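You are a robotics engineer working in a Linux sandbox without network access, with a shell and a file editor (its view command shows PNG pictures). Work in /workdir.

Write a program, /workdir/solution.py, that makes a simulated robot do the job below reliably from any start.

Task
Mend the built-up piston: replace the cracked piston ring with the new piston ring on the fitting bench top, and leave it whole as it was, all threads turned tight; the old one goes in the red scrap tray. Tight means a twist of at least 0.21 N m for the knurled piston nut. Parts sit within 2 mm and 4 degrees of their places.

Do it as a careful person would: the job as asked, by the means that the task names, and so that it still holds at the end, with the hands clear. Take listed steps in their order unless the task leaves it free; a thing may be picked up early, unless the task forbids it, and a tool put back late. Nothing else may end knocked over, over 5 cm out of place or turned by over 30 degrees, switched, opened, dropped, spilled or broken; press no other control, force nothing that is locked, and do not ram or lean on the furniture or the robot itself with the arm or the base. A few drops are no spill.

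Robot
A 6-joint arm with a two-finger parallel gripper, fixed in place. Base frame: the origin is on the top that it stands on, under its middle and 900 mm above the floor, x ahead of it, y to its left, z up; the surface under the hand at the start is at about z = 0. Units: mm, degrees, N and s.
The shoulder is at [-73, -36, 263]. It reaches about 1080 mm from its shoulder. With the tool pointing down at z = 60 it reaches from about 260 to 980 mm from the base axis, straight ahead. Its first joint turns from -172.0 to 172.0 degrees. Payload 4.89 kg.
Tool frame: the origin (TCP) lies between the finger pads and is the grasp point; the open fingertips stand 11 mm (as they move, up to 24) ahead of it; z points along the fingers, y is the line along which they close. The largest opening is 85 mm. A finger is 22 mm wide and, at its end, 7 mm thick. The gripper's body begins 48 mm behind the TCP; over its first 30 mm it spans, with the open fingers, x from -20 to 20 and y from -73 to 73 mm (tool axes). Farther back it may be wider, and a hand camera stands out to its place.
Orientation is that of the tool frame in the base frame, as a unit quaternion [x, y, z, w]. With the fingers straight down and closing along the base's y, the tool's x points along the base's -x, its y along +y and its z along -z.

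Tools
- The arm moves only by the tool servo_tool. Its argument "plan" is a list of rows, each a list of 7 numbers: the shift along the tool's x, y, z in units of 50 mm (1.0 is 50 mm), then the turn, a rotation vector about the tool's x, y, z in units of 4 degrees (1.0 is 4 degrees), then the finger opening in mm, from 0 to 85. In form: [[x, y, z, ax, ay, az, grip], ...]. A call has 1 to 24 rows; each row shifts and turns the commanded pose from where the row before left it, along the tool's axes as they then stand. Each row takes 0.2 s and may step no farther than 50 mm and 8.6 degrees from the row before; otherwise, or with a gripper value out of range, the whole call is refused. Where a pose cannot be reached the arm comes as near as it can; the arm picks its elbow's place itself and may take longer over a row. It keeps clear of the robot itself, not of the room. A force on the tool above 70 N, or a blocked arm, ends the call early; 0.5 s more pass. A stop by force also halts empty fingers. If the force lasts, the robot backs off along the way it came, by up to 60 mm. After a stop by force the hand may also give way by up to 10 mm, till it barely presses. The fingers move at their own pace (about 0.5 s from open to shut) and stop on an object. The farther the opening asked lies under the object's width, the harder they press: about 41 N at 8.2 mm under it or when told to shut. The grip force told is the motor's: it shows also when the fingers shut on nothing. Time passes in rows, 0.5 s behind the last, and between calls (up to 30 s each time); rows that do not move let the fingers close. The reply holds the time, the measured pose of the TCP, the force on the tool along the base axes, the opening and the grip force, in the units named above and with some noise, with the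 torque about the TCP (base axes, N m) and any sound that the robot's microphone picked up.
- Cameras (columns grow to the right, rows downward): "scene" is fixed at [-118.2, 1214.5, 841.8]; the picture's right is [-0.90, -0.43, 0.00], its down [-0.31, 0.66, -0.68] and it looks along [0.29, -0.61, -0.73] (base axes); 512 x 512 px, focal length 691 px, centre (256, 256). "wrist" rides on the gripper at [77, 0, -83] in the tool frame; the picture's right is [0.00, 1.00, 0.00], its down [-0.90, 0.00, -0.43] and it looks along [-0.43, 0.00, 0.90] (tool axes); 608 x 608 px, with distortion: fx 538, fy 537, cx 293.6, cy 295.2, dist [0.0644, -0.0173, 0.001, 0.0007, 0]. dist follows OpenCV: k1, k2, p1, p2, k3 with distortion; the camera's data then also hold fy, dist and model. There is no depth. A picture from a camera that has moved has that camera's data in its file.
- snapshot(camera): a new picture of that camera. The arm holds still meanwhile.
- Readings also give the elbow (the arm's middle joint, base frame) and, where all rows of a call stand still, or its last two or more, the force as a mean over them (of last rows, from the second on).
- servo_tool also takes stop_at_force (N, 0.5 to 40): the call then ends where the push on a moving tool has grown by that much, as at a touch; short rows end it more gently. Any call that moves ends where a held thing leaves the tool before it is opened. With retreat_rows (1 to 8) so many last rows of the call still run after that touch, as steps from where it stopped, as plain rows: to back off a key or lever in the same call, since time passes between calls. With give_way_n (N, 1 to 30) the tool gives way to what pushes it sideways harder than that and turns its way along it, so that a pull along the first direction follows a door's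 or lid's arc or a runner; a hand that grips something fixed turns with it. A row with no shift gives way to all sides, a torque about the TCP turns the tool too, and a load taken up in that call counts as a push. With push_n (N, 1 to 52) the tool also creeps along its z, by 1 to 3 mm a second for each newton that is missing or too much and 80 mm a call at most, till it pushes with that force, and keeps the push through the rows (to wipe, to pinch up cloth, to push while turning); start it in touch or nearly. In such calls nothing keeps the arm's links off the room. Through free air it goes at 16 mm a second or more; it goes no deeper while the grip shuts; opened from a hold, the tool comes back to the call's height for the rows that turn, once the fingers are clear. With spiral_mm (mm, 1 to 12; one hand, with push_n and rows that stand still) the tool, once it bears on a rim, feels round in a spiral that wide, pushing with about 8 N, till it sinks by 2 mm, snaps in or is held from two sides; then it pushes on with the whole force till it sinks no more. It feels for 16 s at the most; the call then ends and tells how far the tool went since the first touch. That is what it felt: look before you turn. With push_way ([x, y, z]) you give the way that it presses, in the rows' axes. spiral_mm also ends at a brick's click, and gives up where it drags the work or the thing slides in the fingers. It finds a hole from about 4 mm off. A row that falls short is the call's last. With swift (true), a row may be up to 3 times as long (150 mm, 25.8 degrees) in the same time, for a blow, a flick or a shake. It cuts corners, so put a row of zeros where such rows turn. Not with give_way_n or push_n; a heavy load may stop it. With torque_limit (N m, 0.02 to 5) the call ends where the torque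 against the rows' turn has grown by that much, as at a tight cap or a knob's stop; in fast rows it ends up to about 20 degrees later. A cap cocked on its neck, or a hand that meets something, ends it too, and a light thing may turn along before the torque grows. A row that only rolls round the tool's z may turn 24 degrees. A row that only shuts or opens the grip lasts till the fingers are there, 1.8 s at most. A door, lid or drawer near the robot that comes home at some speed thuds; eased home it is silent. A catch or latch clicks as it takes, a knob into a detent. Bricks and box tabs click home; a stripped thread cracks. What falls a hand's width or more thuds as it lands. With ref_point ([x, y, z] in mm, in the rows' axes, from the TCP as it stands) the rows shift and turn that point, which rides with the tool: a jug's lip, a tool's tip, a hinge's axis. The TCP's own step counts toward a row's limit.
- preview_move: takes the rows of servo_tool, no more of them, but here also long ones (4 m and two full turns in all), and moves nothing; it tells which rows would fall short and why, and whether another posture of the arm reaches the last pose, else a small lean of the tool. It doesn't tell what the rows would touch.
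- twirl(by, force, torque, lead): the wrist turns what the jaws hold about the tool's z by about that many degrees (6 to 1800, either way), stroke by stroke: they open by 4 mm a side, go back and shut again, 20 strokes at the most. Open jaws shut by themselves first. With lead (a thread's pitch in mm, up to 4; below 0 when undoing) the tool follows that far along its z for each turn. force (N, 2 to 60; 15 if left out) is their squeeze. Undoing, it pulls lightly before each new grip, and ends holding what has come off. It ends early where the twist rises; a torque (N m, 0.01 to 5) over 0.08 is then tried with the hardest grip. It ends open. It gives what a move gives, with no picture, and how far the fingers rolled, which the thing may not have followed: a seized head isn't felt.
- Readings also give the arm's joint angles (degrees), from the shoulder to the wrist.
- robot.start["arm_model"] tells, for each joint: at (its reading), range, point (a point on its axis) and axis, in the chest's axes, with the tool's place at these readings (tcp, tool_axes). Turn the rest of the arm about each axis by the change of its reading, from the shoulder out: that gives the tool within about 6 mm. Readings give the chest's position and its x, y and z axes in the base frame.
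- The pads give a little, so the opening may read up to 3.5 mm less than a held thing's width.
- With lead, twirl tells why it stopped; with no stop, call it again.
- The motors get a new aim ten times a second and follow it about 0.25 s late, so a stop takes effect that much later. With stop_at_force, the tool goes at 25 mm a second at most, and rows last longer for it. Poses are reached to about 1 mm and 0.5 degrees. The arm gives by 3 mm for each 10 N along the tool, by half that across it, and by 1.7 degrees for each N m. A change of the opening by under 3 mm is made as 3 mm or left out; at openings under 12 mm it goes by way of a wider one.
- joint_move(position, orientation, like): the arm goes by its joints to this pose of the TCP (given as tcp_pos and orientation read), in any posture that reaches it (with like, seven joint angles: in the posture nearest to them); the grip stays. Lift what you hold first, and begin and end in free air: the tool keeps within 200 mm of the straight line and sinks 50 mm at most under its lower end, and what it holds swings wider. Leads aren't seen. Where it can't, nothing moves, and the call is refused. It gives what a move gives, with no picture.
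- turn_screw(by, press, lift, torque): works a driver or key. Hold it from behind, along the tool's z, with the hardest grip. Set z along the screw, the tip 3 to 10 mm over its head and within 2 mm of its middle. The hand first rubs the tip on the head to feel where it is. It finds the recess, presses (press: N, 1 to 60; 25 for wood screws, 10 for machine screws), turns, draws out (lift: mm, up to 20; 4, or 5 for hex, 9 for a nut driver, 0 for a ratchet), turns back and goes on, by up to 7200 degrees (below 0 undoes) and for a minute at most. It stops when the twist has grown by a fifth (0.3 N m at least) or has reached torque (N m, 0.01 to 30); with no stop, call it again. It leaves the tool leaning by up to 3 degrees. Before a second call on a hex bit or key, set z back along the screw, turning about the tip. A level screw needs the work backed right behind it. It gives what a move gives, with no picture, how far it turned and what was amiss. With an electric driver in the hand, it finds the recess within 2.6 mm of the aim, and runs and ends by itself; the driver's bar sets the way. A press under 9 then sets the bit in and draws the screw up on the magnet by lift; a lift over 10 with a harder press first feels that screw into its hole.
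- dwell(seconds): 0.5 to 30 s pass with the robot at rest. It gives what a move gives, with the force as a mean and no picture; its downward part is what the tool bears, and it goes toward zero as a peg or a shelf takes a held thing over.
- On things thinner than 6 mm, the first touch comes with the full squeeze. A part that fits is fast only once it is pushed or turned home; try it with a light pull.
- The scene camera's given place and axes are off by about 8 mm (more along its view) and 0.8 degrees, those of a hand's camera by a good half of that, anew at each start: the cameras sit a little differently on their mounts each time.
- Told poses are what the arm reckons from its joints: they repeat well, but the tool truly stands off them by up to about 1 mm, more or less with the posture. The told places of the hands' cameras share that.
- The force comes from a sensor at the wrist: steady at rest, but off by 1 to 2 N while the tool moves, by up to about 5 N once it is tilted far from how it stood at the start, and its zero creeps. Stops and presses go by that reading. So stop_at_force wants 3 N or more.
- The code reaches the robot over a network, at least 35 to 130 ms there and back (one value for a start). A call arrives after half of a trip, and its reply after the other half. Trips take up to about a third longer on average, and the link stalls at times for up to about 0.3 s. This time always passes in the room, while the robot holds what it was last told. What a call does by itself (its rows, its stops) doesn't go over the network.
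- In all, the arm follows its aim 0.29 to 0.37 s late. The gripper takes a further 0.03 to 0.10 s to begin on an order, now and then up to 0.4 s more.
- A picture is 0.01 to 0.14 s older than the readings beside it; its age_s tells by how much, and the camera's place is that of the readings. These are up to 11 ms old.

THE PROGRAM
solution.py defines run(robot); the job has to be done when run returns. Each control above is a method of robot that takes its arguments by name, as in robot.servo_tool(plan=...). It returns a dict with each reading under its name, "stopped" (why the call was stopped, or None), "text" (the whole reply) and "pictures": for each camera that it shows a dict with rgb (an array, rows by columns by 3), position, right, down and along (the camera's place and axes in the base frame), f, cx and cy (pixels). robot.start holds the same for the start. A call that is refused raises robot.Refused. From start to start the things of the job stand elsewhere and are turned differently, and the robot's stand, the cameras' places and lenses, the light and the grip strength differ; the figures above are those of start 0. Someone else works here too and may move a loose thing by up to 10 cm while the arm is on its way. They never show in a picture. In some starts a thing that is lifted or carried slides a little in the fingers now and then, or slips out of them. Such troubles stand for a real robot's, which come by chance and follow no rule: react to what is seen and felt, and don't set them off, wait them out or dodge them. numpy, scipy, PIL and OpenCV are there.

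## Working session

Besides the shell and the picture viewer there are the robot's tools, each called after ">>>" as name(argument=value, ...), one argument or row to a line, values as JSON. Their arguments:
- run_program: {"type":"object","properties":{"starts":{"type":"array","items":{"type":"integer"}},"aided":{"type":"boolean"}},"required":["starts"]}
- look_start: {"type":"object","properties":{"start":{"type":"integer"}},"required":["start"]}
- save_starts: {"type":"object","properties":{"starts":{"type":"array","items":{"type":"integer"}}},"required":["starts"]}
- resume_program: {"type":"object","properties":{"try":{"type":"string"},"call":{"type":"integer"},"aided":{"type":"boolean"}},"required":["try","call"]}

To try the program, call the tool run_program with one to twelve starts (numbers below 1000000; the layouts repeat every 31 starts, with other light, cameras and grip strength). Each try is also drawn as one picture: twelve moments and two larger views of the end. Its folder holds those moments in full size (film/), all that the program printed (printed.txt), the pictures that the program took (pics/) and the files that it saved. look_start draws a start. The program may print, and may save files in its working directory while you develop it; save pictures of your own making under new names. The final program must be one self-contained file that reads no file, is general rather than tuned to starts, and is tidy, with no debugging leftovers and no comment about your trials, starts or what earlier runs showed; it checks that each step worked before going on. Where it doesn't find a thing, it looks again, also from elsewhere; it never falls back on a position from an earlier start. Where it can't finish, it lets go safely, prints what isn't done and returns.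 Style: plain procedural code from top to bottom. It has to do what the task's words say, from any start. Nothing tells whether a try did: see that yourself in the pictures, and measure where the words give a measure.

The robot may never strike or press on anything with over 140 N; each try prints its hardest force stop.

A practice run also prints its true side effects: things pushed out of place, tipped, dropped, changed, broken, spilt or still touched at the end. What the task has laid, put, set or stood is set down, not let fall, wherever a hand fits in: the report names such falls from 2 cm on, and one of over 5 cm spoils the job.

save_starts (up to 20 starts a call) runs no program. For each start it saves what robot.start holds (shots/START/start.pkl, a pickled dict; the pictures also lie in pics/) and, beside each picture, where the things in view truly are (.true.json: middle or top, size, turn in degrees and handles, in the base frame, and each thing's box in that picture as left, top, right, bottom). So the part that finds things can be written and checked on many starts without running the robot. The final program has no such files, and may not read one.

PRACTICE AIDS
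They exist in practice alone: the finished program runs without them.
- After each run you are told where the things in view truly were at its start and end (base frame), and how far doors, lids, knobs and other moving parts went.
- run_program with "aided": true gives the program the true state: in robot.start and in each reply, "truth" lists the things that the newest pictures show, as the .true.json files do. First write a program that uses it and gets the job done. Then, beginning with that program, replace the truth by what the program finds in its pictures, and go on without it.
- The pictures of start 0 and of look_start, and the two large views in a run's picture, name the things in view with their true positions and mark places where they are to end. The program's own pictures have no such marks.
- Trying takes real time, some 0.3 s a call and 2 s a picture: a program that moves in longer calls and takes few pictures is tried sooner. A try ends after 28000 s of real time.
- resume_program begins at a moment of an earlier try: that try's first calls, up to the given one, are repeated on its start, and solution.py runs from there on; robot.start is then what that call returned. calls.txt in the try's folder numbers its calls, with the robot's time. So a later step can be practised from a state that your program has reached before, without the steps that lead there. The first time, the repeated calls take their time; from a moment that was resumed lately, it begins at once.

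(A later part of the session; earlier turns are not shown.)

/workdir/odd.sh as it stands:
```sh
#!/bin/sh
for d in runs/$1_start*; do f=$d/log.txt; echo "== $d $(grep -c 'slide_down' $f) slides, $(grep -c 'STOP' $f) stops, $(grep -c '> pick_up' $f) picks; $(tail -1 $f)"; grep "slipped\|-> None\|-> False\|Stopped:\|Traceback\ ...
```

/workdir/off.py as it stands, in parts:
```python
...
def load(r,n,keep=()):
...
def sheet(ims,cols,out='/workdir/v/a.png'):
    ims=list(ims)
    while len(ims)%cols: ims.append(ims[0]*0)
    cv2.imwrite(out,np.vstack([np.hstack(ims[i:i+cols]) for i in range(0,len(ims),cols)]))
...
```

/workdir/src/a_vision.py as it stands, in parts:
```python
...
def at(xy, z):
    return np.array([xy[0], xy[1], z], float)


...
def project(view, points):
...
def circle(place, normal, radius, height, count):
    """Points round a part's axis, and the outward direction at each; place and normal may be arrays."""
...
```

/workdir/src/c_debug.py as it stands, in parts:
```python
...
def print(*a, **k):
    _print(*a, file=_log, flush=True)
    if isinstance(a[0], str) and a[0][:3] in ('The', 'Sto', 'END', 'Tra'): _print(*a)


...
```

>>> run_program(
  starts=[10,11,12,13,14,15,16,17,18,19,31,33],
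  aided=true,
)

```text
start 10: the program ran to its end; ended at 798 s after 296 calls; force stops 0; side effects: none; picture: runs/012_start10/film.png
truly, at the start (base frame, mm): piston ring middle [197.0, 676.0, 4.0], turned 1.0 degrees; bronze spacer ring middle [94.0, 720.0, 82.0], turned 90.0 degrees; piston ring middle [94.0, 720.0, 90.0], turned 90.0 degrees; piston follower middle [94.0, 720.0, 99.0], turned 90.0 degrees; knurled piston nut middle [94.0, 720.0, 110.0], turned 90.0 degrees; cracked piston ring middle [94.0, 720.0, 74.0], turned 90.0 degrees; scrap tray top [-2.0, 890.0, 4.0], turned 97.0 degrees; ear defenders middle [-346.0, 540.0, 418.0], turned -90.0 degrees; steel parts dish middle [-226.0, 350.0, 21.0], turned 90.0 degrees; job card middle [-186.0, 520.0, 0.0], turned 96.0 degrees; ink pad middle [-186.0, 690.0, 8.0], turned 90.0 degrees
truly, at the end (base frame, mm): piston ring middle [94.0, 720.0, 73.0], turned -67.0 degrees; bronze spacer ring middle [94.0, 720.0, 82.0], turned 86.0 degrees; piston ring middle [94.0, 721.0, 90.0], turned 85.0 degrees; piston follower middle [94.0, 720.0, 99.0], turned 85.0 degrees; knurled piston nut middle [94.0, 720.0, 110.0], turned -125.0 degrees; cracked piston ring middle [-3.0, 891.0, 8.0], turned 49.0 degrees; scrap tray top [-2.0, 890.0, 4.0], turned 97.0 degrees; red scrap tray middle [-2.0, 890.0, 13.0], turned 97.0 degrees; ink pad middle [-186.0, 690.0, 8.0], turned 90.0 degrees; rubber stamp middle [-186.0, 820.0, 39.0], turned 90.0 degrees; job card middle [-186.0, 520.0, 0.0], turned 96.0 degrees
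The spacer slipped out of the fingers; looking for it.
The piston is mended and its nut is tight.
END t 798.4 calls 296 pics 54 cpu 76.377671558

start 11: the program ran to its end; ended at 793 s after 296 calls; force stops 0; side effects: none; picture: runs/012_start11/film.png
truly, at the start (base frame, mm): piston ring middle [526.0, 81.0, 4.0], turned -117.0 degrees; bronze spacer ring middle [574.0, 303.0, 82.0], turned 45.0 degrees; piston ring middle [574.0, 303.0, 91.0], turned 45.0 degrees; piston follower middle [574.0, 303.0, 99.0], turned 45.0 degrees; knurled piston nut middle [574.0, 303.0, 110.0], turned 45.0 degrees; cracked piston ring middle [574.0, 303.0, 74.0], turned 45.0 degrees; scrap tray top [759.0, 454.0, 4.0], turned 52.0 degrees; vice jaw middle [260.0, -288.0, 70.0], slid to 0.0 (shut 0.0, open 80.0)
truly, at the end (base frame, mm): piston ring middle [574.0, 303.0, 74.0], turned -94.0 degrees; bronze spacer ring middle [574.0, 302.0, 82.0], turned 44.0 degrees; piston ring middle [574.0, 303.0, 90.0], turned 42.0 degrees; piston follower middle [574.0, 303.0, 99.0], turned 41.0 degrees; knurled piston nut middle [574.0, 303.0, 110.0], turned 26.0 degrees; cracked piston ring middle [759.0, 455.0, 8.0], turned 20.0 degrees; scrap tray top [759.0, 454.0, 4.0], turned 52.0 degrees; red scrap tray middle [759.0, 454.0, 13.0], turned 52.0 degrees; ink pad middle [355.0, 479.0, 8.0], turned 45.0 degrees; rubber stamp middle [447.0, 571.0, 39.0], turned 45.0 degrees; second fitting bench drawer middle [639.0, 384.0, -122.0], slid to 0.0 (shut 0.0, open 445.0); job card middle [235.0, 359.0, 0.0], turned 51.0 degrees
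truly, parts that move: vice jaw slides from 0 (shut) to 80 (open) mm: 0 at the start, 0 to 0 on the way, 0 at the end; second fitting bench drawer slides from 0 (shut) to 445 (open) mm: 0 at the start, 0 to 0 on the way, 0 at the end; left fitting bench drawer slides from 0 (shut) to 445 (open) mm: 0 at the start, 0 to 0 on the way, 0 at the end
The piston is mended and its nut is tight.
END t 793.2 calls 296 pics 53 cpu 73.397494906

start 12: the program ran to its end; ended at 775 s after 291 calls; force stops 0; side effects: none; picture: runs/012_start12/film.png
truly, at the start (base frame, mm): piston ring middle [6.0, 714.0, 4.0], turned 148.0 degrees; bronze spacer ring middle [94.0, 670.0, 82.0], turned 90.0 degrees; piston ring middle [94.0, 670.0, 90.0], turned 90.0 degrees; piston follower middle [94.0, 670.0, 99.0], turned 90.0 degrees; knurled piston nut middle [94.0, 670.0, 110.0], turned 90.0 degrees; cracked piston ring middle [94.0, 670.0, 74.0], turned 90.0 degrees; scrap tray top [148.0, 858.0, 4.0], turned 96.0 degrees; ear defenders middle [-346.0, 490.0, 418.0], turned -90.0 degrees; ink pad middle [-186.0, 640.0, 8.0], turned 90.0 degrees; job card middle [-186.0, 470.0, 0.0], turned 96.0 degrees; rubber stamp middle [-186.0, 770.0, 39.0], turned 90.0 degrees; steel parts dish middle [-226.0, 300.0, 21.0], turned 90.0 degrees
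truly, at the end (base frame, mm): piston ring middle [94.0, 670.0, 73.0], turned -117.0 degrees; bronze spacer ring middle [94.0, 670.0, 82.0], turned 87.0 degrees; piston ring middle [94.0, 670.0, 90.0], turned 86.0 degrees; piston follower middle [94.0, 670.0, 99.0], turned 83.0 degrees; knurled piston nut middle [94.0, 670.0, 110.0], turned 67.0 degrees; cracked piston ring middle [148.0, 857.0, 8.0], turned 49.0 degrees; scrap tray top [148.0, 858.0, 4.0], turned 96.0 degrees; red scrap tray middle [148.0, 858.0, 13.0], turned 96.0 degrees; ink pad middle [-186.0, 640.0, 8.0], turned 90.0 degrees; rubber stamp middle [-186.0, 770.0, 39.0], turned 90.0 degrees; job card middle [-186.0, 470.0, 0.0], turned 96.0 degrees
The follower slipped out of the fingers; looking for it.
The piston is mended and its nut is tight.
END t 775.3 calls 291 pics 54 cpu 75.012925742

start 13: the program ran to its end; ended at 782 s after 300 calls; force stops 0; side effects: none; picture: runs/012_start13/film.png
truly, at the start (base frame, mm): piston ring middle [1.0, 448.0, 3.0], turned -131.0 degrees; bronze spacer ring middle [144.0, 570.0, 82.0], turned 90.0 degrees; piston ring middle [144.0, 570.0, 90.0], turned 90.0 degrees; piston follower middle [144.0, 570.0, 99.0], turned 90.0 degrees; knurled piston nut middle [144.0, 570.0, 110.0], turned 90.0 degrees; cracked piston ring middle [144.0, 570.0, 73.0], turned 90.0 degrees; scrap tray top [101.0, 709.0, 4.0], turned 84.0 degrees; pipe wrench middle [-304.0, 670.0, 341.0], turned 19.0 degrees; ear defenders middle [-296.0, 390.0, 418.0], turned -90.0 degrees; rubber stamp middle [-137.0, 670.0, 39.0], turned 90.0 degrees; ink pad middle [-136.0, 540.0, 8.0], turned 90.0 degrees; job card middle [-136.0, 370.0, 0.0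], turned 96.0 degrees; red scrap tray middle [101.0, 709.0, 13.0], turned 84.0 degrees
truly, at the end (base frame, mm): piston ring middle [144.0, 569.0, 73.0], turned -145.0 degrees; bronze spacer ring middle [143.0, 569.0, 82.0], turned 87.0 degrees; piston ring middle [143.0, 570.0, 90.0], turned 86.0 degrees; piston follower middle [144.0, 570.0, 99.0], turned 86.0 degrees; knurled piston nut middle [144.0, 570.0, 110.0], turned 65.0 degrees; cracked piston ring middle [100.0, 707.0, 7.0], turned 46.0 degrees; scrap tray top [101.0, 709.0, 4.0], turned 84.0 degrees; red scrap tray middle [101.0, 709.0, 13.0], turned 84.0 degrees; ink pad middle [-136.0, 540.0, 8.0], turned 90.0 degrees; rubber stamp middle [-137.0, 670.0, 39.0], turned 90.0 degrees; job card middle [-136.0, 370.0, 0.0], turned 96.0 degrees
The piston is mended and its nut is tight.
END t 782.1 calls 300 pics 53 cpu 74.159932697

start 14: the program ran to its end; ended at 761 s after 278 calls; force stops 0; side effects: none; picture: runs/012_start14/film.png
truly, at the start (base frame, mm): piston ring middle [485.0, 202.0, 4.0], turned -116.0 degrees; bronze spacer ring middle [611.0, 407.0, 82.0], turned 45.0 degrees; piston ring middle [611.0, 407.0, 90.0], turned 45.0 degrees; piston follower middle [611.0, 407.0, 99.0], turned 45.0 degrees; knurled piston nut middle [611.0, 407.0, 110.0], turned 45.0 degrees; cracked piston ring middle [611.0, 407.0, 74.0], turned 45.0 degrees; scrap tray top [817.0, 462.0, 4.0], turned 55.0 degrees
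truly, at the end (base frame, mm): piston ring middle [611.0, 407.0, 73.0], turned -100.0 degrees; bronze spacer ring middle [611.0, 407.0, 82.0], turned 38.0 degrees; piston ring middle [610.0, 407.0, 90.0], turned 44.0 degrees; piston follower middle [611.0, 408.0, 99.0], turned 43.0 degrees; knurled piston nut middle [611.0, 407.0, 110.0], turned 12.0 degrees; cracked piston ring middle [817.0, 463.0, 8.0], turned 19.0 degrees; scrap tray top [817.0, 462.0, 4.0], turned 55.0 degrees; red scrap tray middle [817.0, 462.0, 13.0], turned 55.0 degrees; ink pad middle [392.0, 584.0, 8.0], turned 45.0 degrees; rubber stamp middle [484.0, 676.0, 39.0], turned 45.0 degrees; job card middle [272.0, 464.0, 0.0], turned 51.0 degrees
truly, parts that move: vice jaw slides from 0 (shut) to 80 (open) mm: 0 at the start, 0 to 0 on the way, 0 at the end
The spacer slipped out of the fingers; looking for it.
The piston is mended and its nut is tight.
END t 760.9 calls 278 pics 56 cpu 76.433555643

start 15: the program ran to its end; ended at 774 s after 293 calls; force stops 0; side effects: none; picture: runs/012_start15/film.png
truly, at the start (base frame, mm): piston ring middle [371.0, 304.0, 4.0], turned 116.0 degrees; bronze spacer ring middle [539.0, 267.0, 82.0], turned 45.0 degrees; piston ring middle [539.0, 267.0, 91.0], turned 45.0 degrees; piston follower middle [539.0, 267.0, 99.0], turned 45.0 degrees; knurled piston nut middle [539.0, 267.0, 110.0], turned 45.0 degrees; cracked piston ring middle [539.0, 267.0, 74.0], turned 45.0 degrees; scrap tray top [701.0, 305.0, 4.0], turned 66.0 degrees
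truly, at the end (base frame, mm): piston ring middle [539.0, 267.0, 74.0], turned 103.0 degrees; bronze spacer ring middle [538.0, 267.0, 82.0], turned 43.0 degrees; piston ring middle [538.0, 268.0, 90.0], turned 42.0 degrees; piston follower middle [539.0, 267.0, 99.0], turned 43.0 degrees; knurled piston nut middle [539.0, 267.0, 110.0], turned 40.0 degrees; cracked piston ring middle [701.0, 306.0, 8.0], turned 37.0 degrees; scrap tray top [701.0, 305.0, 4.0], turned 66.0 degrees; red scrap tray middle [701.0, 305.0, 13.0], turned 66.0 degrees; ink pad middle [320.0, 444.0, 8.0], turned 45.0 degrees; rubber stamp middle [412.0, 536.0, 39.0], turned 45.0 degrees; second fitting bench drawer middle [603.0, 348.0, -122.0], slid to 0.0 (shut 0.0, open 445.0); job card middle [199.0, 324.0, 0.0], turned 51.0 degrees
truly, parts that move: second fitting bench drawer slides from 0 (shut) to 445 (open) mm: 0 at the start, 0 to 0 on the way, 0 at the end; left fitting bench drawer slides from 0 (shut) to 445 (open) mm: 0 at the start, 0 to 0 on the way, 0 at the end
The piston is mended and its nut is tight.
END t 774.3 calls 293 pics 53 cpu 75.205858179

start 16: the program ran to its end; ended at 737 s after 290 calls; force stops 0; side effects: none; picture: runs/012_start16/film.png
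truly, at the start (base frame, mm): piston ring middle [426.0, 344.0, 4.0], turned -78.0 degrees; bronze spacer ring middle [646.0, 372.0, 82.0], turned 45.0 degrees; piston ring middle [646.0, 372.0, 91.0], turned 45.0 degrees; piston follower middle [646.0, 372.0, 99.0], turned 45.0 degrees; knurled piston nut middle [646.0, 372.0, 110.0], turned 45.0 degrees; cracked piston ring middle [646.0, 372.0, 74.0], turned 45.0 degrees; scrap tray top [753.0, 548.0, 4.0], turned 47.0 degrees; ear defenders middle [208.0, 556.0, 418.0], turned -135.0 degrees; job card middle [307.0, 428.0, 0.0], turned 51.0 degrees; steel parts dish middle [158.0, 337.0, 21.0], turned 45.0 degrees; ink pad middle [427.0, 548.0, 8.0], turned 45.0 degrees; ear defenders middle [208.0, 556.0, 645.0], turned -135.0 degrees; pipe wrench middle [401.0, 759.0, 341.0], turned -26.0 degrees; rubber stamp middle [519.0, 641.0, 39.0], turned 45.0 degrees
truly, at the end (base frame, mm): piston ring middle [646.0, 371.0, 74.0], turned -70.0 degrees; bronze spacer ring middle [647.0, 372.0, 82.0], turned 43.0 degrees; piston ring middle [646.0, 371.0, 90.0], turned 42.0 degrees; piston follower middle [646.0, 372.0, 99.0], turned 41.0 degrees; knurled piston nut middle [646.0, 372.0, 110.0], turned 28.0 degrees; cracked piston ring middle [754.0, 548.0, 8.0], turned 13.0 degrees; scrap tray top [753.0, 548.0, 4.0], turned 47.0 degrees; red scrap tray middle [753.0, 548.0, 13.0], turned 47.0 degrees; ink pad middle [427.0, 548.0, 8.0], turned 45.0 degrees; rubber stamp middle [519.0, 641.0, 39.0], turned 45.0 degrees; second fitting bench drawer middle [711.0, 453.0, -122.0], slid to 0.0 (shut 0.0, open 445.0); job card middle [307.0, 428.0, 0.0], turned 51.0 degrees
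truly, parts that move: second fitting bench drawer slides from 0 (shut) to 445 (open) mm: 0 at the start, 0 to 0 on the way, 0 at the end; left fitting bench drawer slides from 0 (shut) to 445 (open) mm: 0 at the start, 0 to 0 on the way, 0 at the end
The piston is mended and its nut is tight.
END t 737.5 calls 290 pics 53 cpu 73.901143761

start 17: the program ran to its end; ended at 796 s after 296 calls; force stops 0; side effects: none; picture: runs/012_start17/film.png
truly, at the start (base frame, mm): piston ring middle [489.0, 413.0, 4.0], turned -111.0 degrees; bronze spacer ring middle [645.0, 373.0, 82.0], turned 45.0 degrees; piston ring middle [645.0, 373.0, 91.0], turned 45.0 degrees; piston follower middle [645.0, 373.0, 99.0], turned 45.0 degrees; knurled piston nut middle [645.0, 373.0, 110.0], turned 45.0 degrees; cracked piston ring middle [645.0, 373.0, 74.0], turned 45.0 degrees
truly, at the end (base frame, mm): piston ring middle [644.0, 373.0, 74.0], turned -123.0 degrees; bronze spacer ring middle [645.0, 374.0, 82.0], turned 42.0 degrees; piston ring middle [645.0, 373.0, 90.0], turned 42.0 degrees; piston follower middle [644.0, 373.0, 99.0], turned 41.0 degrees; knurled piston nut middle [645.0, 373.0, 110.0], turned -149.0 degrees; cracked piston ring middle [802.0, 574.0, 8.0], turned 101.0 degrees; red scrap tray middle [800.0, 571.0, 13.0], turned 24.0 degrees; ink pad middle [426.0, 550.0, 8.0], turned 45.0 degrees; rubber stamp middle [518.0, 642.0, 39.0], turned 45.0 degrees; second fitting bench drawer middle [710.0, 454.0, -122.0], slid to 0.0 (shut 0.0, open 445.0); job card middle [305.0, 430.0, 0.0], turned 51.0 degrees
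truly, parts that move: second fitting bench drawer slides from 0 (shut) to 445 (open) mm: 0 at the start, 0 to 0 on the way, 0 at the end; bench lamp switch slides from 0 (shut) to 2 (open) mm: -0 at the start, -0 to -0 on the way, -0 at the end
The piston is mended and its nut is tight.
END t 796.1 calls 296 pics 54 cpu 75.443050184

start 18: the program ran to its end; ended at 803 s after 290 calls; force stops 0; side effects: none; picture: runs/012_start18/film.png
truly, at the start (base frame, mm): piston ring middle [643.0, -216.0, 4.0], turned 80.0 degrees; bronze spacer ring middle [520.0, -144.0, 82.0], turned 0.0 degrees; piston ring middle [520.0, -144.0, 90.0], turned 0.0 degrees; piston follower middle [520.0, -144.0, 99.0], turned 0.0 degrees; knurled piston nut middle [520.0, -144.0, 110.0], turned 0.0 degrees; cracked piston ring middle [520.0, -144.0, 74.0], turned 0.0 degrees
truly, at the end (base frame, mm): piston ring middle [520.0, -144.0, 73.0], turned 127.0 degrees; bronze spacer ring middle [521.0, -144.0, 82.0], turned -2.0 degrees; piston ring middle [520.0, -143.0, 90.0], turned -4.0 degrees; piston follower middle [520.0, -144.0, 99.0], turned -5.0 degrees; knurled piston nut middle [520.0, -144.0, 110.0], turned -20.0 degrees; cracked piston ring middle [737.0, -47.0, 8.0], turned -14.0 degrees; red scrap tray middle [735.0, -46.0, 13.0], turned 7.0 degrees; ink pad middle [490.0, 136.0, 8.0], turned 0.0 degrees; rubber stamp middle [620.0, 136.0, 39.0], turned 0.0 degrees; second fitting bench drawer middle [623.0, -132.0, -122.0], slid to 0.0 (shut 0.0, open 445.0); job card middle [320.0, 136.0, 0.0], turned 6.0 degrees
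truly, parts that move: second fitting bench drawer slides from 0 (shut) to 445 (open) mm: 0 at the start, 0 to 0 on the way, 0 at the end; left fitting bench drawer slides from 0 (shut) to 445 (open) mm: 0 at the start, 0 to 0 on the way, 0 at the end
The piston is mended and its nut is tight.
END t 803.2 calls 290 pics 53 cpu 73.134861707

start 19: the program ran to its end; ended at 823 s after 301 calls; force stops 0; side effects: none; picture: runs/012_start19/film.png
truly, at the start (base frame, mm): piston ring middle [670.0, 302.0, 4.0], turned -30.0 degrees; bronze spacer ring middle [611.0, 407.0, 82.0], turned 45.0 degrees; piston ring middle [611.0, 407.0, 90.0], turned 45.0 degrees; piston follower middle [611.0, 407.0, 99.0], turned 45.0 degrees; knurled piston nut middle [611.0, 407.0, 110.0], turned 45.0 degrees; cracked piston ring middle [611.0, 407.0, 74.0], turned 45.0 degrees
truly, at the end (base frame, mm): piston ring middle [611.0, 407.0, 73.0], turned -6.0 degrees; bronze spacer ring middle [611.0, 407.0, 82.0], turned 41.0 degrees; piston ring middle [611.0, 407.0, 90.0], turned 41.0 degrees; piston follower middle [611.0, 408.0, 99.0], turned 39.0 degrees; knurled piston nut middle [611.0, 407.0, 110.0], turned -159.0 degrees; cracked piston ring middle [667.0, 594.0, 8.0], turned 6.0 degrees; red scrap tray middle [668.0, 593.0, 13.0], turned 46.0 degrees; ink pad middle [392.0, 584.0, 8.0], turned 45.0 degrees; rubber stamp middle [484.0, 676.0, 39.0], turned 45.0 degrees; second fitting bench drawer middle [676.0, 488.0, -122.0], slid to 0.0 (shut 0.0, open 445.0); job card middle [272.0, 464.0, 0.0], turned 51.0 degrees
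truly, parts that move: second fitting bench drawer slides from 0 (shut) to 445 (open) mm: 0 at the start, 0 to 0 on the way, 0 at the end; left fitting bench drawer slides from 0 (shut) to 445 (open) mm: 0 at the start, 0 to 0 on the way, 0 at the end
The piston is mended and its nut is tight.
END t 823.0 calls 301 pics 54 cpu 77.713312042

start 31: the program ran to its end; ended at 770 s after 305 calls; force stops 0; side effects: none; picture: runs/012_start31/film.png
truly, at the start (base frame, mm): piston ring middle [35.0, 708.0, 4.0], turned 40.0 degrees; bronze spacer ring middle [144.0, 670.0, 82.0], turned 90.0 degrees; piston ring middle [144.0, 670.0, 90.0], turned 90.0 degrees; piston follower middle [144.0, 670.0, 99.0], turned 90.0 degrees; knurled piston nut middle [144.0, 670.0, 110.0], turned 90.0 degrees; cracked piston ring middle [144.0, 670.0, 74.0], turned 90.0 degrees; scrap tray top [204.0, 914.0, 4.0], turned 115.0 degrees; flat screwdriver middle [-308.0, 211.0, 404.0], turned 142.0 degrees; ear defenders middle [-296.0, 490.0, 418.0], turned -90.0 degrees; steel parts dish middle [-176.0, 300.0, 21.0], turned 90.0 degrees; job card middle [-136.0, 470.0, 0.0], turned 96.0 degrees
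truly, at the end (base frame, mm): piston ring middle [144.0, 670.0, 73.0], turned 108.0 degrees; bronze spacer ring middle [143.0, 670.0, 82.0], turned 87.0 degrees; piston ring middle [144.0, 670.0, 90.0], turned 85.0 degrees; piston follower middle [144.0, 670.0, 99.0], turned 84.0 degrees; knurled piston nut middle [144.0, 670.0, 110.0], turned 62.0 degrees; cracked piston ring middle [204.0, 916.0, 8.0], turned 75.0 degrees; scrap tray top [204.0, 914.0, 4.0], turned 115.0 degrees; red scrap tray middle [204.0, 914.0, 13.0], turned 115.0 degrees; ink pad middle [-136.0, 640.0, 8.0], turned 90.0 degrees; second fitting bench drawer middle [132.0, 773.0, -122.0], slid to 0.0 (shut 0.0, open 445.0)
truly, parts that move: second fitting bench drawer slides from 0 (shut) to 445 (open) mm: 0 at the start, 0 to 0 on the way, 0 at the end; left fitting bench drawer slides from 0 (shut) to 445 (open) mm: 0 at the start, 0 to 0 on the way, 0 at the end; bench lamp switch slides from 0 (shut) to 2 (open) mm: -0 at the start, -0 to -0 on the way, -0 at the end
The piston is mended and its nut is tight.
END t 770.2 calls 305 pics 53 cpu 74.437240221

start 33: the program ran to its end; ended at 733 s after 259 calls; force stops 0; side effects: none; picture: runs/012_start33/film.png
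truly, at the start (base frame, mm): piston ring middle [572.0, -45.0, 4.0], turned -114.0 degrees; bronze spacer ring middle [670.0, -144.0, 82.0], turned 0.0 degrees; piston ring middle [670.0, -144.0, 90.0], turned 0.0 degrees; piston follower middle [670.0, -144.0, 99.0], turned 0.0 degrees; knurled piston nut middle [670.0, -144.0, 110.0], turned 0.0 degrees; cracked piston ring middle [670.0, -144.0, 74.0], turned 0.0 degrees; scrap tray top [865.0, -214.0, 4.0], turned -37.0 degrees
truly, at the end (base frame, mm): piston ring middle [670.0, -145.0, 73.0], turned -120.0 degrees; bronze spacer ring middle [671.0, -145.0, 82.0], turned -1.0 degrees; piston ring middle [670.0, -144.0, 90.0], turned -2.0 degrees; piston follower middle [670.0, -144.0, 99.0], turned -2.0 degrees; knurled piston nut middle [670.0, -144.0, 110.0], turned -25.0 degrees; cracked piston ring middle [864.0, -212.0, 8.0], turned 42.0 degrees; scrap tray top [865.0, -214.0, 4.0], turned -37.0 degrees; red scrap tray middle [865.0, -214.0, 13.0], turned -37.0 degrees; ink pad middle [640.0, 136.0, 8.0], turned 0.0 degrees; rubber stamp middle [770.0, 136.0, 39.0], turned 0.0 degrees; second fitting bench drawer middle [773.0, -132.0, -122.0], slid to 0.0 (shut 0.0, open 445.0); job card middle [470.0, 136.0, 0.0], turned 6.0 degrees
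truly, parts that move: second fitting bench drawer slides from 0 (shut) to 445 (open) mm: 0 at the start, 0 to 0 on the way, 0 at the end; left fitting bench drawer slides from 0 (shut) to 445 (open) mm: 0 at the start, 0 to 0 on the way, 0 at the end
The piston is mended and its nut is tight.
END t 733.5 calls 259 pics 52 cpu 74.262436406
```

```bash
cd /workdir; ./odd.sh 012 5; for n in 15 14 33 16; do echo $n; awk '/> tighten/{f=1} f' runs/012_start$n/log.txt | grep -o "Tz [-0-9.]* w [0-9.]*" | awk '{printf "%s/%s ", $2,$4}'; echo; grep "twirl" runs/012_start$n/log.txt | sed 's/  */ /g; s/part None//' | cut -c1-210 | tail -2; done; python3 - <<'E'
import pickle,glob
for f in sorted(glob.glob('/workdir/runs/012_start17/s*.pkl')):
    s=pickle.load(open(f,'rb'))
    for t in s['truth'] or []:
        if 'lamp' in t['name']: print(f[-8:],s['state']['reading']['tcp_pos'],t)
E
```

```text
== runs/012_start10 5 slides, 12 stops, 11 picks; END t 798.4 calls 296 pics 54 cpu 76.377671558
The spacer slipped out of the fingers; looking for it.
== runs/012_start11 5 slides, 15 stops, 10 picks; END t 793.2 calls 296 pics 53 cpu 73.397494906
== runs/012_start12 5 slides, 12 stops, 11 picks; END t 775.3 calls 291 pics 54 cpu 75.012925742
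The follower slipped out of the fingers; looking for it.
== runs/012_start13 5 slides, 15 stops, 10 picks; END t 782.1 calls 300 pics 53 cpu 74.159932697
== runs/012_start14 5 slides, 12 stops, 11 picks; END t 760.9 calls 278 pics 56 cpu 76.433555643
The spacer slipped out of the fingers; looking for it.
 start_thread() -> False #50
== runs/012_start15 5 slides, 15 stops, 10 picks; END t 774.3 calls 293 pics 53 cpu 75.205858179
== runs/012_start16 5 slides, 11 stops, 10 picks; END t 737.5 calls 290 pics 53 cpu 73.901143761
== runs/012_start17 5 slides, 13 stops, 10 picks; END t 796.1 calls 296 pics 54 cpu 75.443050184
== runs/012_start18 5 slides, 13 stops, 10 picks; END t 803.2 calls 290 pics 53 cpu 73.134861707
== runs/012_start19 5 slides, 13 stops, 10 picks; END t 823.0 calls 301 pics 54 cpu 77.713312042
== runs/012_start31 5 slides, 15 stops, 10 picks; END t 770.2 calls 305 pics 53 cpu 74.437240221
== runs/012_start33 5 slides, 11 stops, 10 picks; END t 733.5 calls 259 pics 52 cpu 74.262436406
15
0.0/27.6 -0.01/27.6 0.02/27.6 0.0/27.6 0.02/27.6 0.01/27.6 0.01/27.1 0.03/27.1 0.07/27.1 0.05/27.1 0.09/27.1 0.09/27.1 0.06/27.1 0.12/27.1 0.11/27.1 0.15/27.1 0.16/27.1 0.13/27.1 0.18/27.1 0.19/27.1 0.22/27.1 0.21/27.1 0.2/27.1 0.22/27.1 0.24/27.1 0.24/27.1 0.24/27.1 0.24/27.1 0.25/27.1 0.29/27.1 0.25/27.1 0.29/27.1 0.3/27.1 0.36/27.6 
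 . twirl {'by': 1800, 'force': 20, 'lead': 1.5} t 646.6 [540.9, 266.1, 133.2]  F [-0.5, -0.5, 0.3] Tz -0.02 w 42.1 0.1 j7 148.2 ['fingers rolled: 900.0']
 . twirl {'by': 1800, 'force': 20, 'lead': 1.5} t 712.0 [540.4, 267.2, 130.1]  F [-0.3, 0.2, -0.7] Tz -0.04 w 40.7 0.0 j7 147.9 ['fingers rolled: 900.0']
14
0.05/27.3 0.33/27.3 0.35/27.3 0.4/27.3 
 . twirl {'by': 1800, 'force': 20, 'lead': 1.5} t 672.4 [611.4, 407.9, 134.4]  F [0.1, 0.2, -0.2] Tz 0.0 w 40.9 0.1 j7 149.1 ['fingers rolled: 900.0']
 . twirl {'by': 1800, 'force': 20, 'lead': 1.5} t 741.5 [611.0, 407.9, 130.0]  F [-0.1, 0.2, -0.7] Tz 0.01 w 40.9 0.0 j7 6.2 it turns too hard, or the strokes slip, at ab ['fingers rolled: 696.0']
33
0.01/28.1 0.22/28.1 0.2/27.6 0.16/27.6 0.13/27.6 0.07/27.1 0.08/26.9 0.24/26.4 0.3/26.9 0.31/26.9 0.32/26.9 0.39/26.9 
 . twirl {'by': 1800, 'force': 20, 'lead': 1.5} t 627.8 [670.1, -143.2, 133.0]  F [-0.4, 0.5, -0.2] Tz 0.01 w 40.8 0.1 j7 150.2 ['fingers rolled: 1080.0']
 . twirl {'by': 1800, 'force': 20, 'lead': 1.5} t 706.9 [670.0, -143.7, 130.3]  F [-0.4, 0.7, 0.0] Tz 0.01 w 40.8 0.0 j7 -44.4 it turns too hard, or the strokes slip, at ab ['fingers rolled: 824.0']
16
-0.03/26.8 -0.01/26.8 -0.02/26.8 0.0/26.8 -0.01/26.8 -0.01/26.8 -0.01/26.8 0.0/26.8 -0.01/26.8 -0.01/26.8 -0.04/26.8 -0.01/26.8 0.05/26.8 0.04/26.8 0.07/26.8 0.09/26.8 0.1/26.8 0.07/26.8 0.14/26.8 0.11/26.8 0.12/26.8 0.13/26.8 0.12/26.8 0.19/26.8 0.14/26.8 0.18/26.8 0.2/26.8 0.24/26.8 0.19/26.8 0.21/26.8 0.24/26.8 0.25/26.8 0.25/26.8 0.23/26.8 0.25/26.8 0.26/26.8 0.29/26.8 0.3/26.8 0.32/26.8 
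 . twirl {'by': 1800, 'force': 20, 'lead': 1.5} t 611.0 [645.4, 372.0, 134.4]  F [-0.2, -0.3, -0.6] Tz -0.02 w 40.8 0.0 j7 150.1 ['fingers rolled: 900.0']
 . twirl {'by': 1800, 'force': 20, 'lead': 1.5} t 673.4 [645.6, 372.5, 131.2]  F [0.0, -0.8, -0.3] Tz -0.03 w 40.8 0.1 j7 150.5 ['fingers rolled: 900.0']
s011.pkl [793.9, 563.9, 199.9] {'name': 'bench lamp', 'centre': [836.0, 862.0, 228.0], 'size': [170.0, 374.0, 456.0], 'yaw': 30.0, 'tilt': 0, 'foot_top_z': [0.0, 456.0]}
s011.pkl [793.9, 563.9, 199.9] {'name': 'bench lamp switch', 'centre': [840.0, 948.0, 22.0], 'handles': [[840.0, 948.0, 25.0]], 'moves': 'slides', 'axis': [0.0, 0.0, -1.0], 'now': -0.0, 'shut_open': [0.0, 2.0]}
s020.pkl [615.0, 505.3, 154.0] {'name': 'bench lamp plug', 'centre': [488.0, 898.0, 120.0], 'size': [36.0, 40.0, 43.0], 'yaw': 45.0, 'tilt': 90, 'foot_top_z': [100.0, 140.0]}
s020.pkl [615.0, 505.3, 154.0] {'name': 'bench lamp', 'centre': [836.0, 862.0, 228.0], 'size': [170.0, 374.0, 456.0], 'yaw': 30.0, 'tilt': 0, 'foot_top_z': [0.0, 456.0]}
s020.pkl [615.0, 505.3, 154.0] {'name': 'bench lamp cord', 'centre': [597.0, 932.0, 15.0], 'corners': [[494.0, 887.0, 48.0], [498.0, 882.0, 13.0], [741.0, 1026.0, 10.0], [741.0, 1026.0, 10.0]], 'top_z': 90.0}
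s021.pkl [614.5, 504.8, 154.7] {'name': 'bench lamp plug', 'centre': [488.0, 898.0, 120.0], 'size': [36.0, 40.0, 43.0], 'yaw': 45.0, 'tilt': 90, 'foot_top_z': [100.0, 140.0]}
s021.pkl [614.5, 504.8, 154.7] {'name': 'bench lamp', 'centre': [836.0, 862.0, 228.0], 'size': [170.0, 374.0, 456.0], 'yaw': 30.0, 'tilt': 0, 'foot_top_z': [0.0, 456.0]}
s021.pkl [614.5, 504.8, 154.7] {'name': 'bench lamp cord', 'centre': [597.0, 932.0, 15.0], 'corners': [[494.0, 887.0, 48.0], [498.0, 882.0, 13.0], [741.0, 1026.0, 10.0], [741.0, 1026.0, 10.0]], 'top_z': 90.0}
s029.pkl [802.8, 575.4, 200.4] {'name': 'bench lamp', 'centre': [836.0, 862.0, 228.0], 'size': [170.0, 374.0, 456.0], 'yaw': 30.0, 'tilt': 0, 'foot_top_z': [0.0, 456.0]}
s029.pkl [802.8, 575.4, 200.4] {'name': 'bench lamp switch', 'centre': [840.0, 948.0, 22.0], 'handles': [[840.0, 948.0, 25.0]], 'moves': 'slides', 'axis': [0.0, 0.0, -1.0], 'now': -0.0, 'shut_open': [0.0, 2.0]}
s029.pkl [802.8, 575.4, 200.4] {'name': 'bench lamp plug', 'centre': [488.0, 898.0, 120.0], 'size': [36.0, 40.0, 43.0], 'yaw': 45.0, 'tilt': 90, 'foot_top_z': [100.0, 140.0]}
s030.pkl [802.8, 575.4, 200.4] {'name': 'bench lamp', 'centre': [836.0, 862.0, 228.0], 'size': [170.0, 374.0, 456.0], 'yaw': 30.0, 'tilt': 0, 'foot_top_z': [0.0, 456.0]}
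s030.pkl [802.8, 575.4, 200.4] {'name': 'bench lamp switch', 'centre': [840.0, 948.0, 22.0], 'handles': [[840.0, 948.0, 25.0]], 'moves': 'slides', 'axis': [0.0, 0.0, -1.0], 'now': -0.0, 'shut_open': [0.0, 2.0]}
s030.pkl [802.8, 575.4, 200.4] {'name': 'bench lamp plug', 'centre': [488.0, 898.0, 120.0], 'size': [36.0, 40.0, 43.0], 'yaw': 45.0, 'tilt': 90, 'foot_top_z': [100.0, 140.0]}
s031.pkl [802.9, 575.2, 154.7] {'name': 'bench lamp', 'centre': [836.0, 862.0, 228.0], 'size': [170.0, 374.0, 456.0], 'yaw': 30.0, 'tilt': 0, 'foot_top_z': [0.0, 456.0]}
s031.pkl [802.9, 575.2, 154.7] {'name': 'bench lamp switch', 'centre': [840.0, 948.0, 22.0], 'handles': [[840.0, 948.0, 25.0]], 'moves': 'slides', 'axis': [0.0, 0.0, -1.0], 'now': -0.0, 'shut_open': [0.0, 2.0]}
s031.pkl [802.9, 575.2, 154.7] {'name': 'bench lamp cord', 'centre': [597.0, 932.0, 15.0], 'corners': [[494.0, 887.0, 48.0], [498.0, 882.0, 13.0], [741.0, 1026.0, 10.0], [741.0, 1026.0, 10.0]], 'top_z': 90.0}
s031.pkl [802.9, 575.2, 154.7] {'name': 'bench lamp plug', 'centre': [488.0, 898.0, 120.0], 'size': [36.0, 40.0, 43.0], 'yaw': 45.0, 'tilt': 90, 'foot_top_z': [100.0, 140.0]}
s032.pkl [802.5, 574.7, 199.6] {'name': 'bench lamp', 'centre': [836.0, 862.0, 228.0], 'size': [170.0, 374.0, 456.0], 'yaw': 30.0, 'tilt': 0, 'foot_top_z': [0.0, 456.0]}
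s032.pkl [802.5, 574.7, 199.6] {'name': 'bench lamp switch', 'centre': [840.0, 948.0, 22.0], 'handles': [[840.0, 948.0, 25.0]], 'moves': 'slides', 'axis': [0.0, 0.0, -1.0], 'now': -0.0, 'shut_open': [0.0, 2.0]}
s032.pkl [802.5, 574.7, 199.6] {'name': 'bench lamp plug', 'centre': [488.0, 898.0, 120.0], 'size': [36.0, 40.0, 43.0], 'yaw': 45.0, 'tilt': 90, 'foot_top_z': [100.0, 140.0]}
s042.pkl [614.5, 505.0, 154.6] {'name': 'bench lamp plug', 'centre': [488.0, 898.0, 120.0], 'size': [36.0, 40.0, 43.0], 'yaw': 45.0, 'tilt': 90, 'foot_top_z': [100.0, 140.0]}
s042.pkl [614.5, 505.0, 154.6] {'name': 'bench lamp', 'centre': [836.0, 862.0, 228.0], 'size': [170.0, 374.0, 456.0], 'yaw': 30.0, 'tilt': 0, 'foot_top_z': [0.0, 456.0]}
s042.pkl [614.5, 505.0, 154.6] {'name': 'bench lamp cord', 'centre': [597.0, 932.0, 15.0], 'corners': [[494.0, 887.0, 48.0], [498.0, 882.0, 13.0], [741.0, 1026.0, 10.0], [741.0, 1026.0, 10.0]], 'top_z': 90.0}
```

View /workdir/runs/012_start17/film.png

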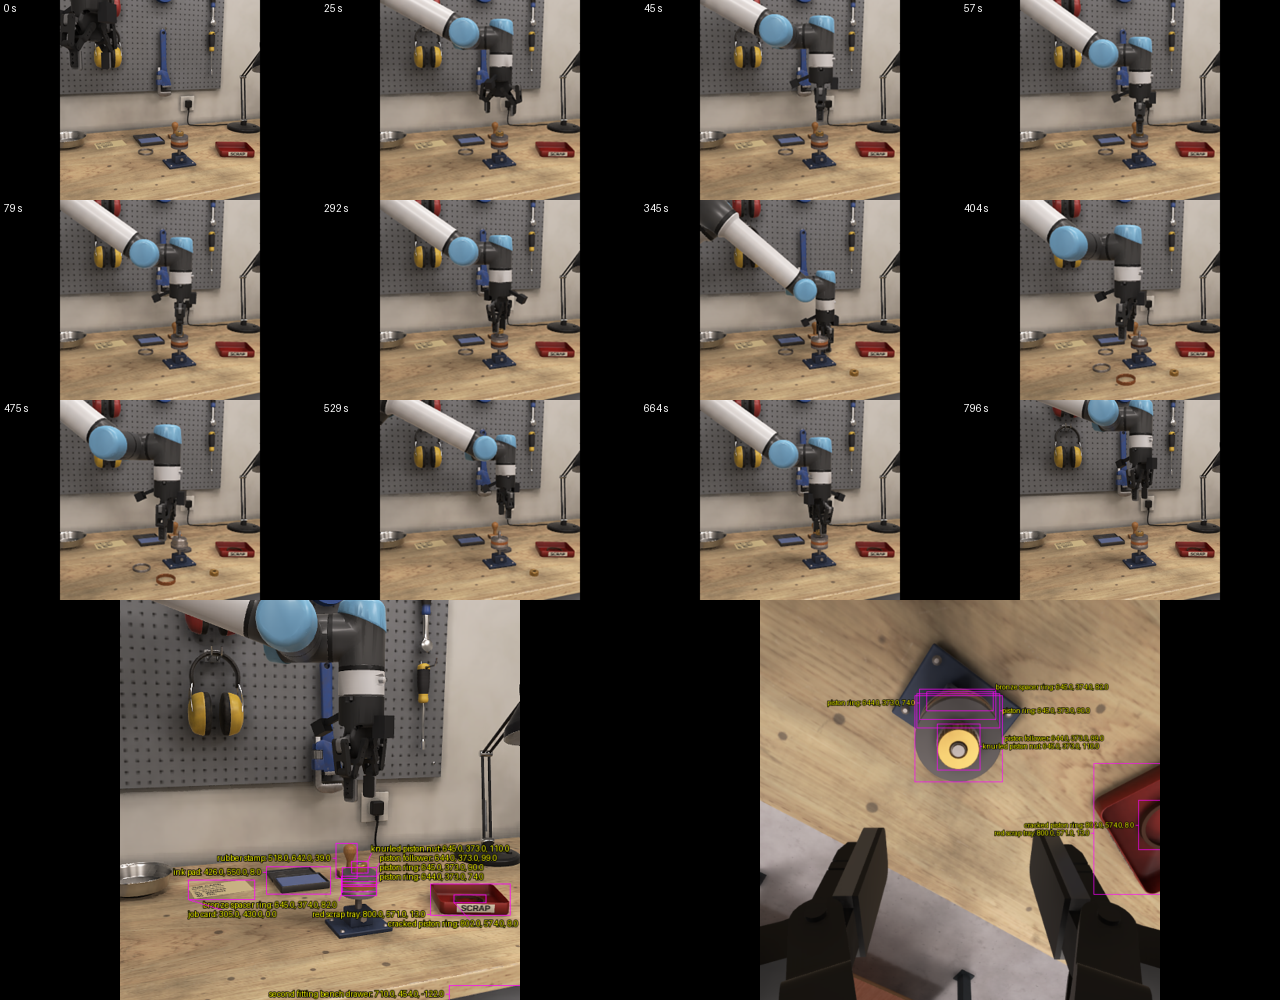

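```bash
cd /workdir && python3 - <<'E'
import pickle,glob,numpy as np,json
for d in sorted(glob.glob('/workdir/runs/01[012]_start*')):
    seen={}; ax=None; yaw=None; tray=None
    for f in sorted(glob.glob(d+'/s[0-9]*.pkl')):
        s=pickle.load(open(f,'rb'))
        for t in s['truth'] or []:
            if t['name']=='piston follower' and ax is None: ax=np.array(t['centre'][:2]); yaw=np.radians(t['yaw'])
            if 'centre' in t and t.get('foot_top_z',[0,0])[1]>60 and not any(k in t['name'] for k in('piston','spacer')): seen[t['name']]=t
            if t['name']=='red scrap tray': tray=t
    Rm=np.array([[np.cos(yaw),np.sin(yaw)],[-np.sin(yaw),np.cos(yaw)]])
    rel=lambda t:(Rm@(np.array(t['centre'][:2])-ax)).round().astype(int).tolist()
    print(d[-11:],'tray',rel(tray),{k:(rel(t),round(t['yaw']-np.degrees(yaw)),t['foot_top_z'][1]) for k,t in seen.items() if np.linalg.norm(rel(t))<620 and k not in('rubber stamp','ear defenders','pipe wrench','bench lamp plug')})
E
ls runs/012_start17/film; cat runs/012_start17/pics/000_scene.json
```

```text
/010_start0 tray [244, -60] {'bench lamp': ([480, 211], -15, 456.0)}
/010_start1 tray [214, -60] {}
/010_start2 tray [195, -70] {'bench lamp': ([480, 211], -15, 456.0)}
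/010_start3 tray [182, -105] {'bench lamp': ([480, 211], -15, 456.0)}
/011_start1 tray [214, -60] {}
/011_start3 tray [182, -105] {'bench lamp': ([480, 211], -15, 456.0)}
/011_start4 tray [146, -83] {}
/011_start5 tray [163, 78] {'bench lamp': ([480, 211], -15, 456.0)}
/011_start6 tray [251, 22] {'bench lamp': ([480, 210], -15, 456.0)}
/011_start7 tray [166, -63] {}
/011_start8 tray [179, 63] {'bench lamp': ([480, 211], -15, 456.0)}
/011_start9 tray [223, 44] {}
012_start10 tray [170, 96] {'bench lamp': ([480, 211], -15, 456.0)}
012_start11 tray [238, -24] {}
012_start12 tray [188, -54] {'bench lamp': ([480, 211], -15, 456.0)}
012_start13 tray [139, 43] {}
012_start14 tray [185, -107] {}
012_start15 tray [141, -88] {}
012_start16 tray [200, 49] {'bench lamp': ([480, 210], -15, 456.0)}
012_start17 tray [250, 30] {'bench lamp': ([481, 211], -15, 456.0)}
012_start18 tray [215, 98] {'bench lamp': ([480, 211], -15, 456.0)}
012_start19 tray [172, 91] {'bench lamp': ([481, 211], -15, 456.0)}
012_start31 tray [244, -60] {'bench lamp': ([480, 211], -15, 456.0)}
012_start33 tray [195, -70] {}
00_0s.png
01_25s.png
02_45s.png
03_57s.png
04_79s.png
05_292s.png
06_345s.png
07_404s.png
08_475s.png
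09_529s.png
10_664s.png
11_796s.png
{"position": [944.8, -412.0, 360.3], "right": [0.8979, 0.4401, 0.0], "down": [0.0712, -0.1452, -0.9868], "along": [-0.4343, 0.8861, -0.1617], "f": 644.2, "cx": 256.0, "cy": 256.0, "age_s": 0.061}
```

```bash
cd /workdir && cat > t12.py <<'E'
from off import *
ims=[]
for n in range(20):
    j=json.load(open(glob.glob(f'shots/{n}/pics/*scene.json')[0])); T=json.load(open(glob.glob(f'shots/{n}/pics/*scene*.true.json')[0]))
    f=[t for t in T if t['name']=='piston follower'][0]; y=np.radians(f['yaw']); Rm=np.array([[np.cos(y),-np.sin(y)],[np.sin(y),np.cos(y)]])
    v=dict(j,on_hand=False); W=lambda x,y,z:at(np.array(f['centre'][:2])+Rm@[x,y],z)
    u=project(v,W(452,103,370))
    if (u>-30).all() and (u<540).all():
        im=cv2.imread(glob.glob(f'shots/{n}/pics/*scene.png')[0])
        for z in (250,300,350,400,450): p=project(v,W(452,103,z)).astype(int); cv2.circle(im,tuple(p),2,(0,255,0),-1); cv2.putText(im,str(z),tuple(p+3),0,.35,(0,255,0))
        ims.append(im); print(n,u)
if ims: sheet(ims[:4],2)
E
python3 t12.py
```

```text
Traceback (most recent call last):
  File "/workdir/t12.py", line 5, in <module>
    f=[t for t in T if t['name']=='piston follower'][0]; y=np.radians(f['yaw']); Rm=np.array([[np.cos(y),-np.sin(y)],[np.sin(y),np.cos(y)]])
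                       ~^^^^^^^^
TypeError: string indices must be integers, not 'str'
```

```bash
cd /workdir && sed -i "s/    f=\[t for t in T if/    T=T if isinstance(T,list) else T['things']\n    f=[t for t in T if/" t12.py && python3 t12.py
```

```text
3 [523.81   3.7 ]
4 [493.72 104.86]
6 [460.99 187.97]
16 [478.69 139.54]
```

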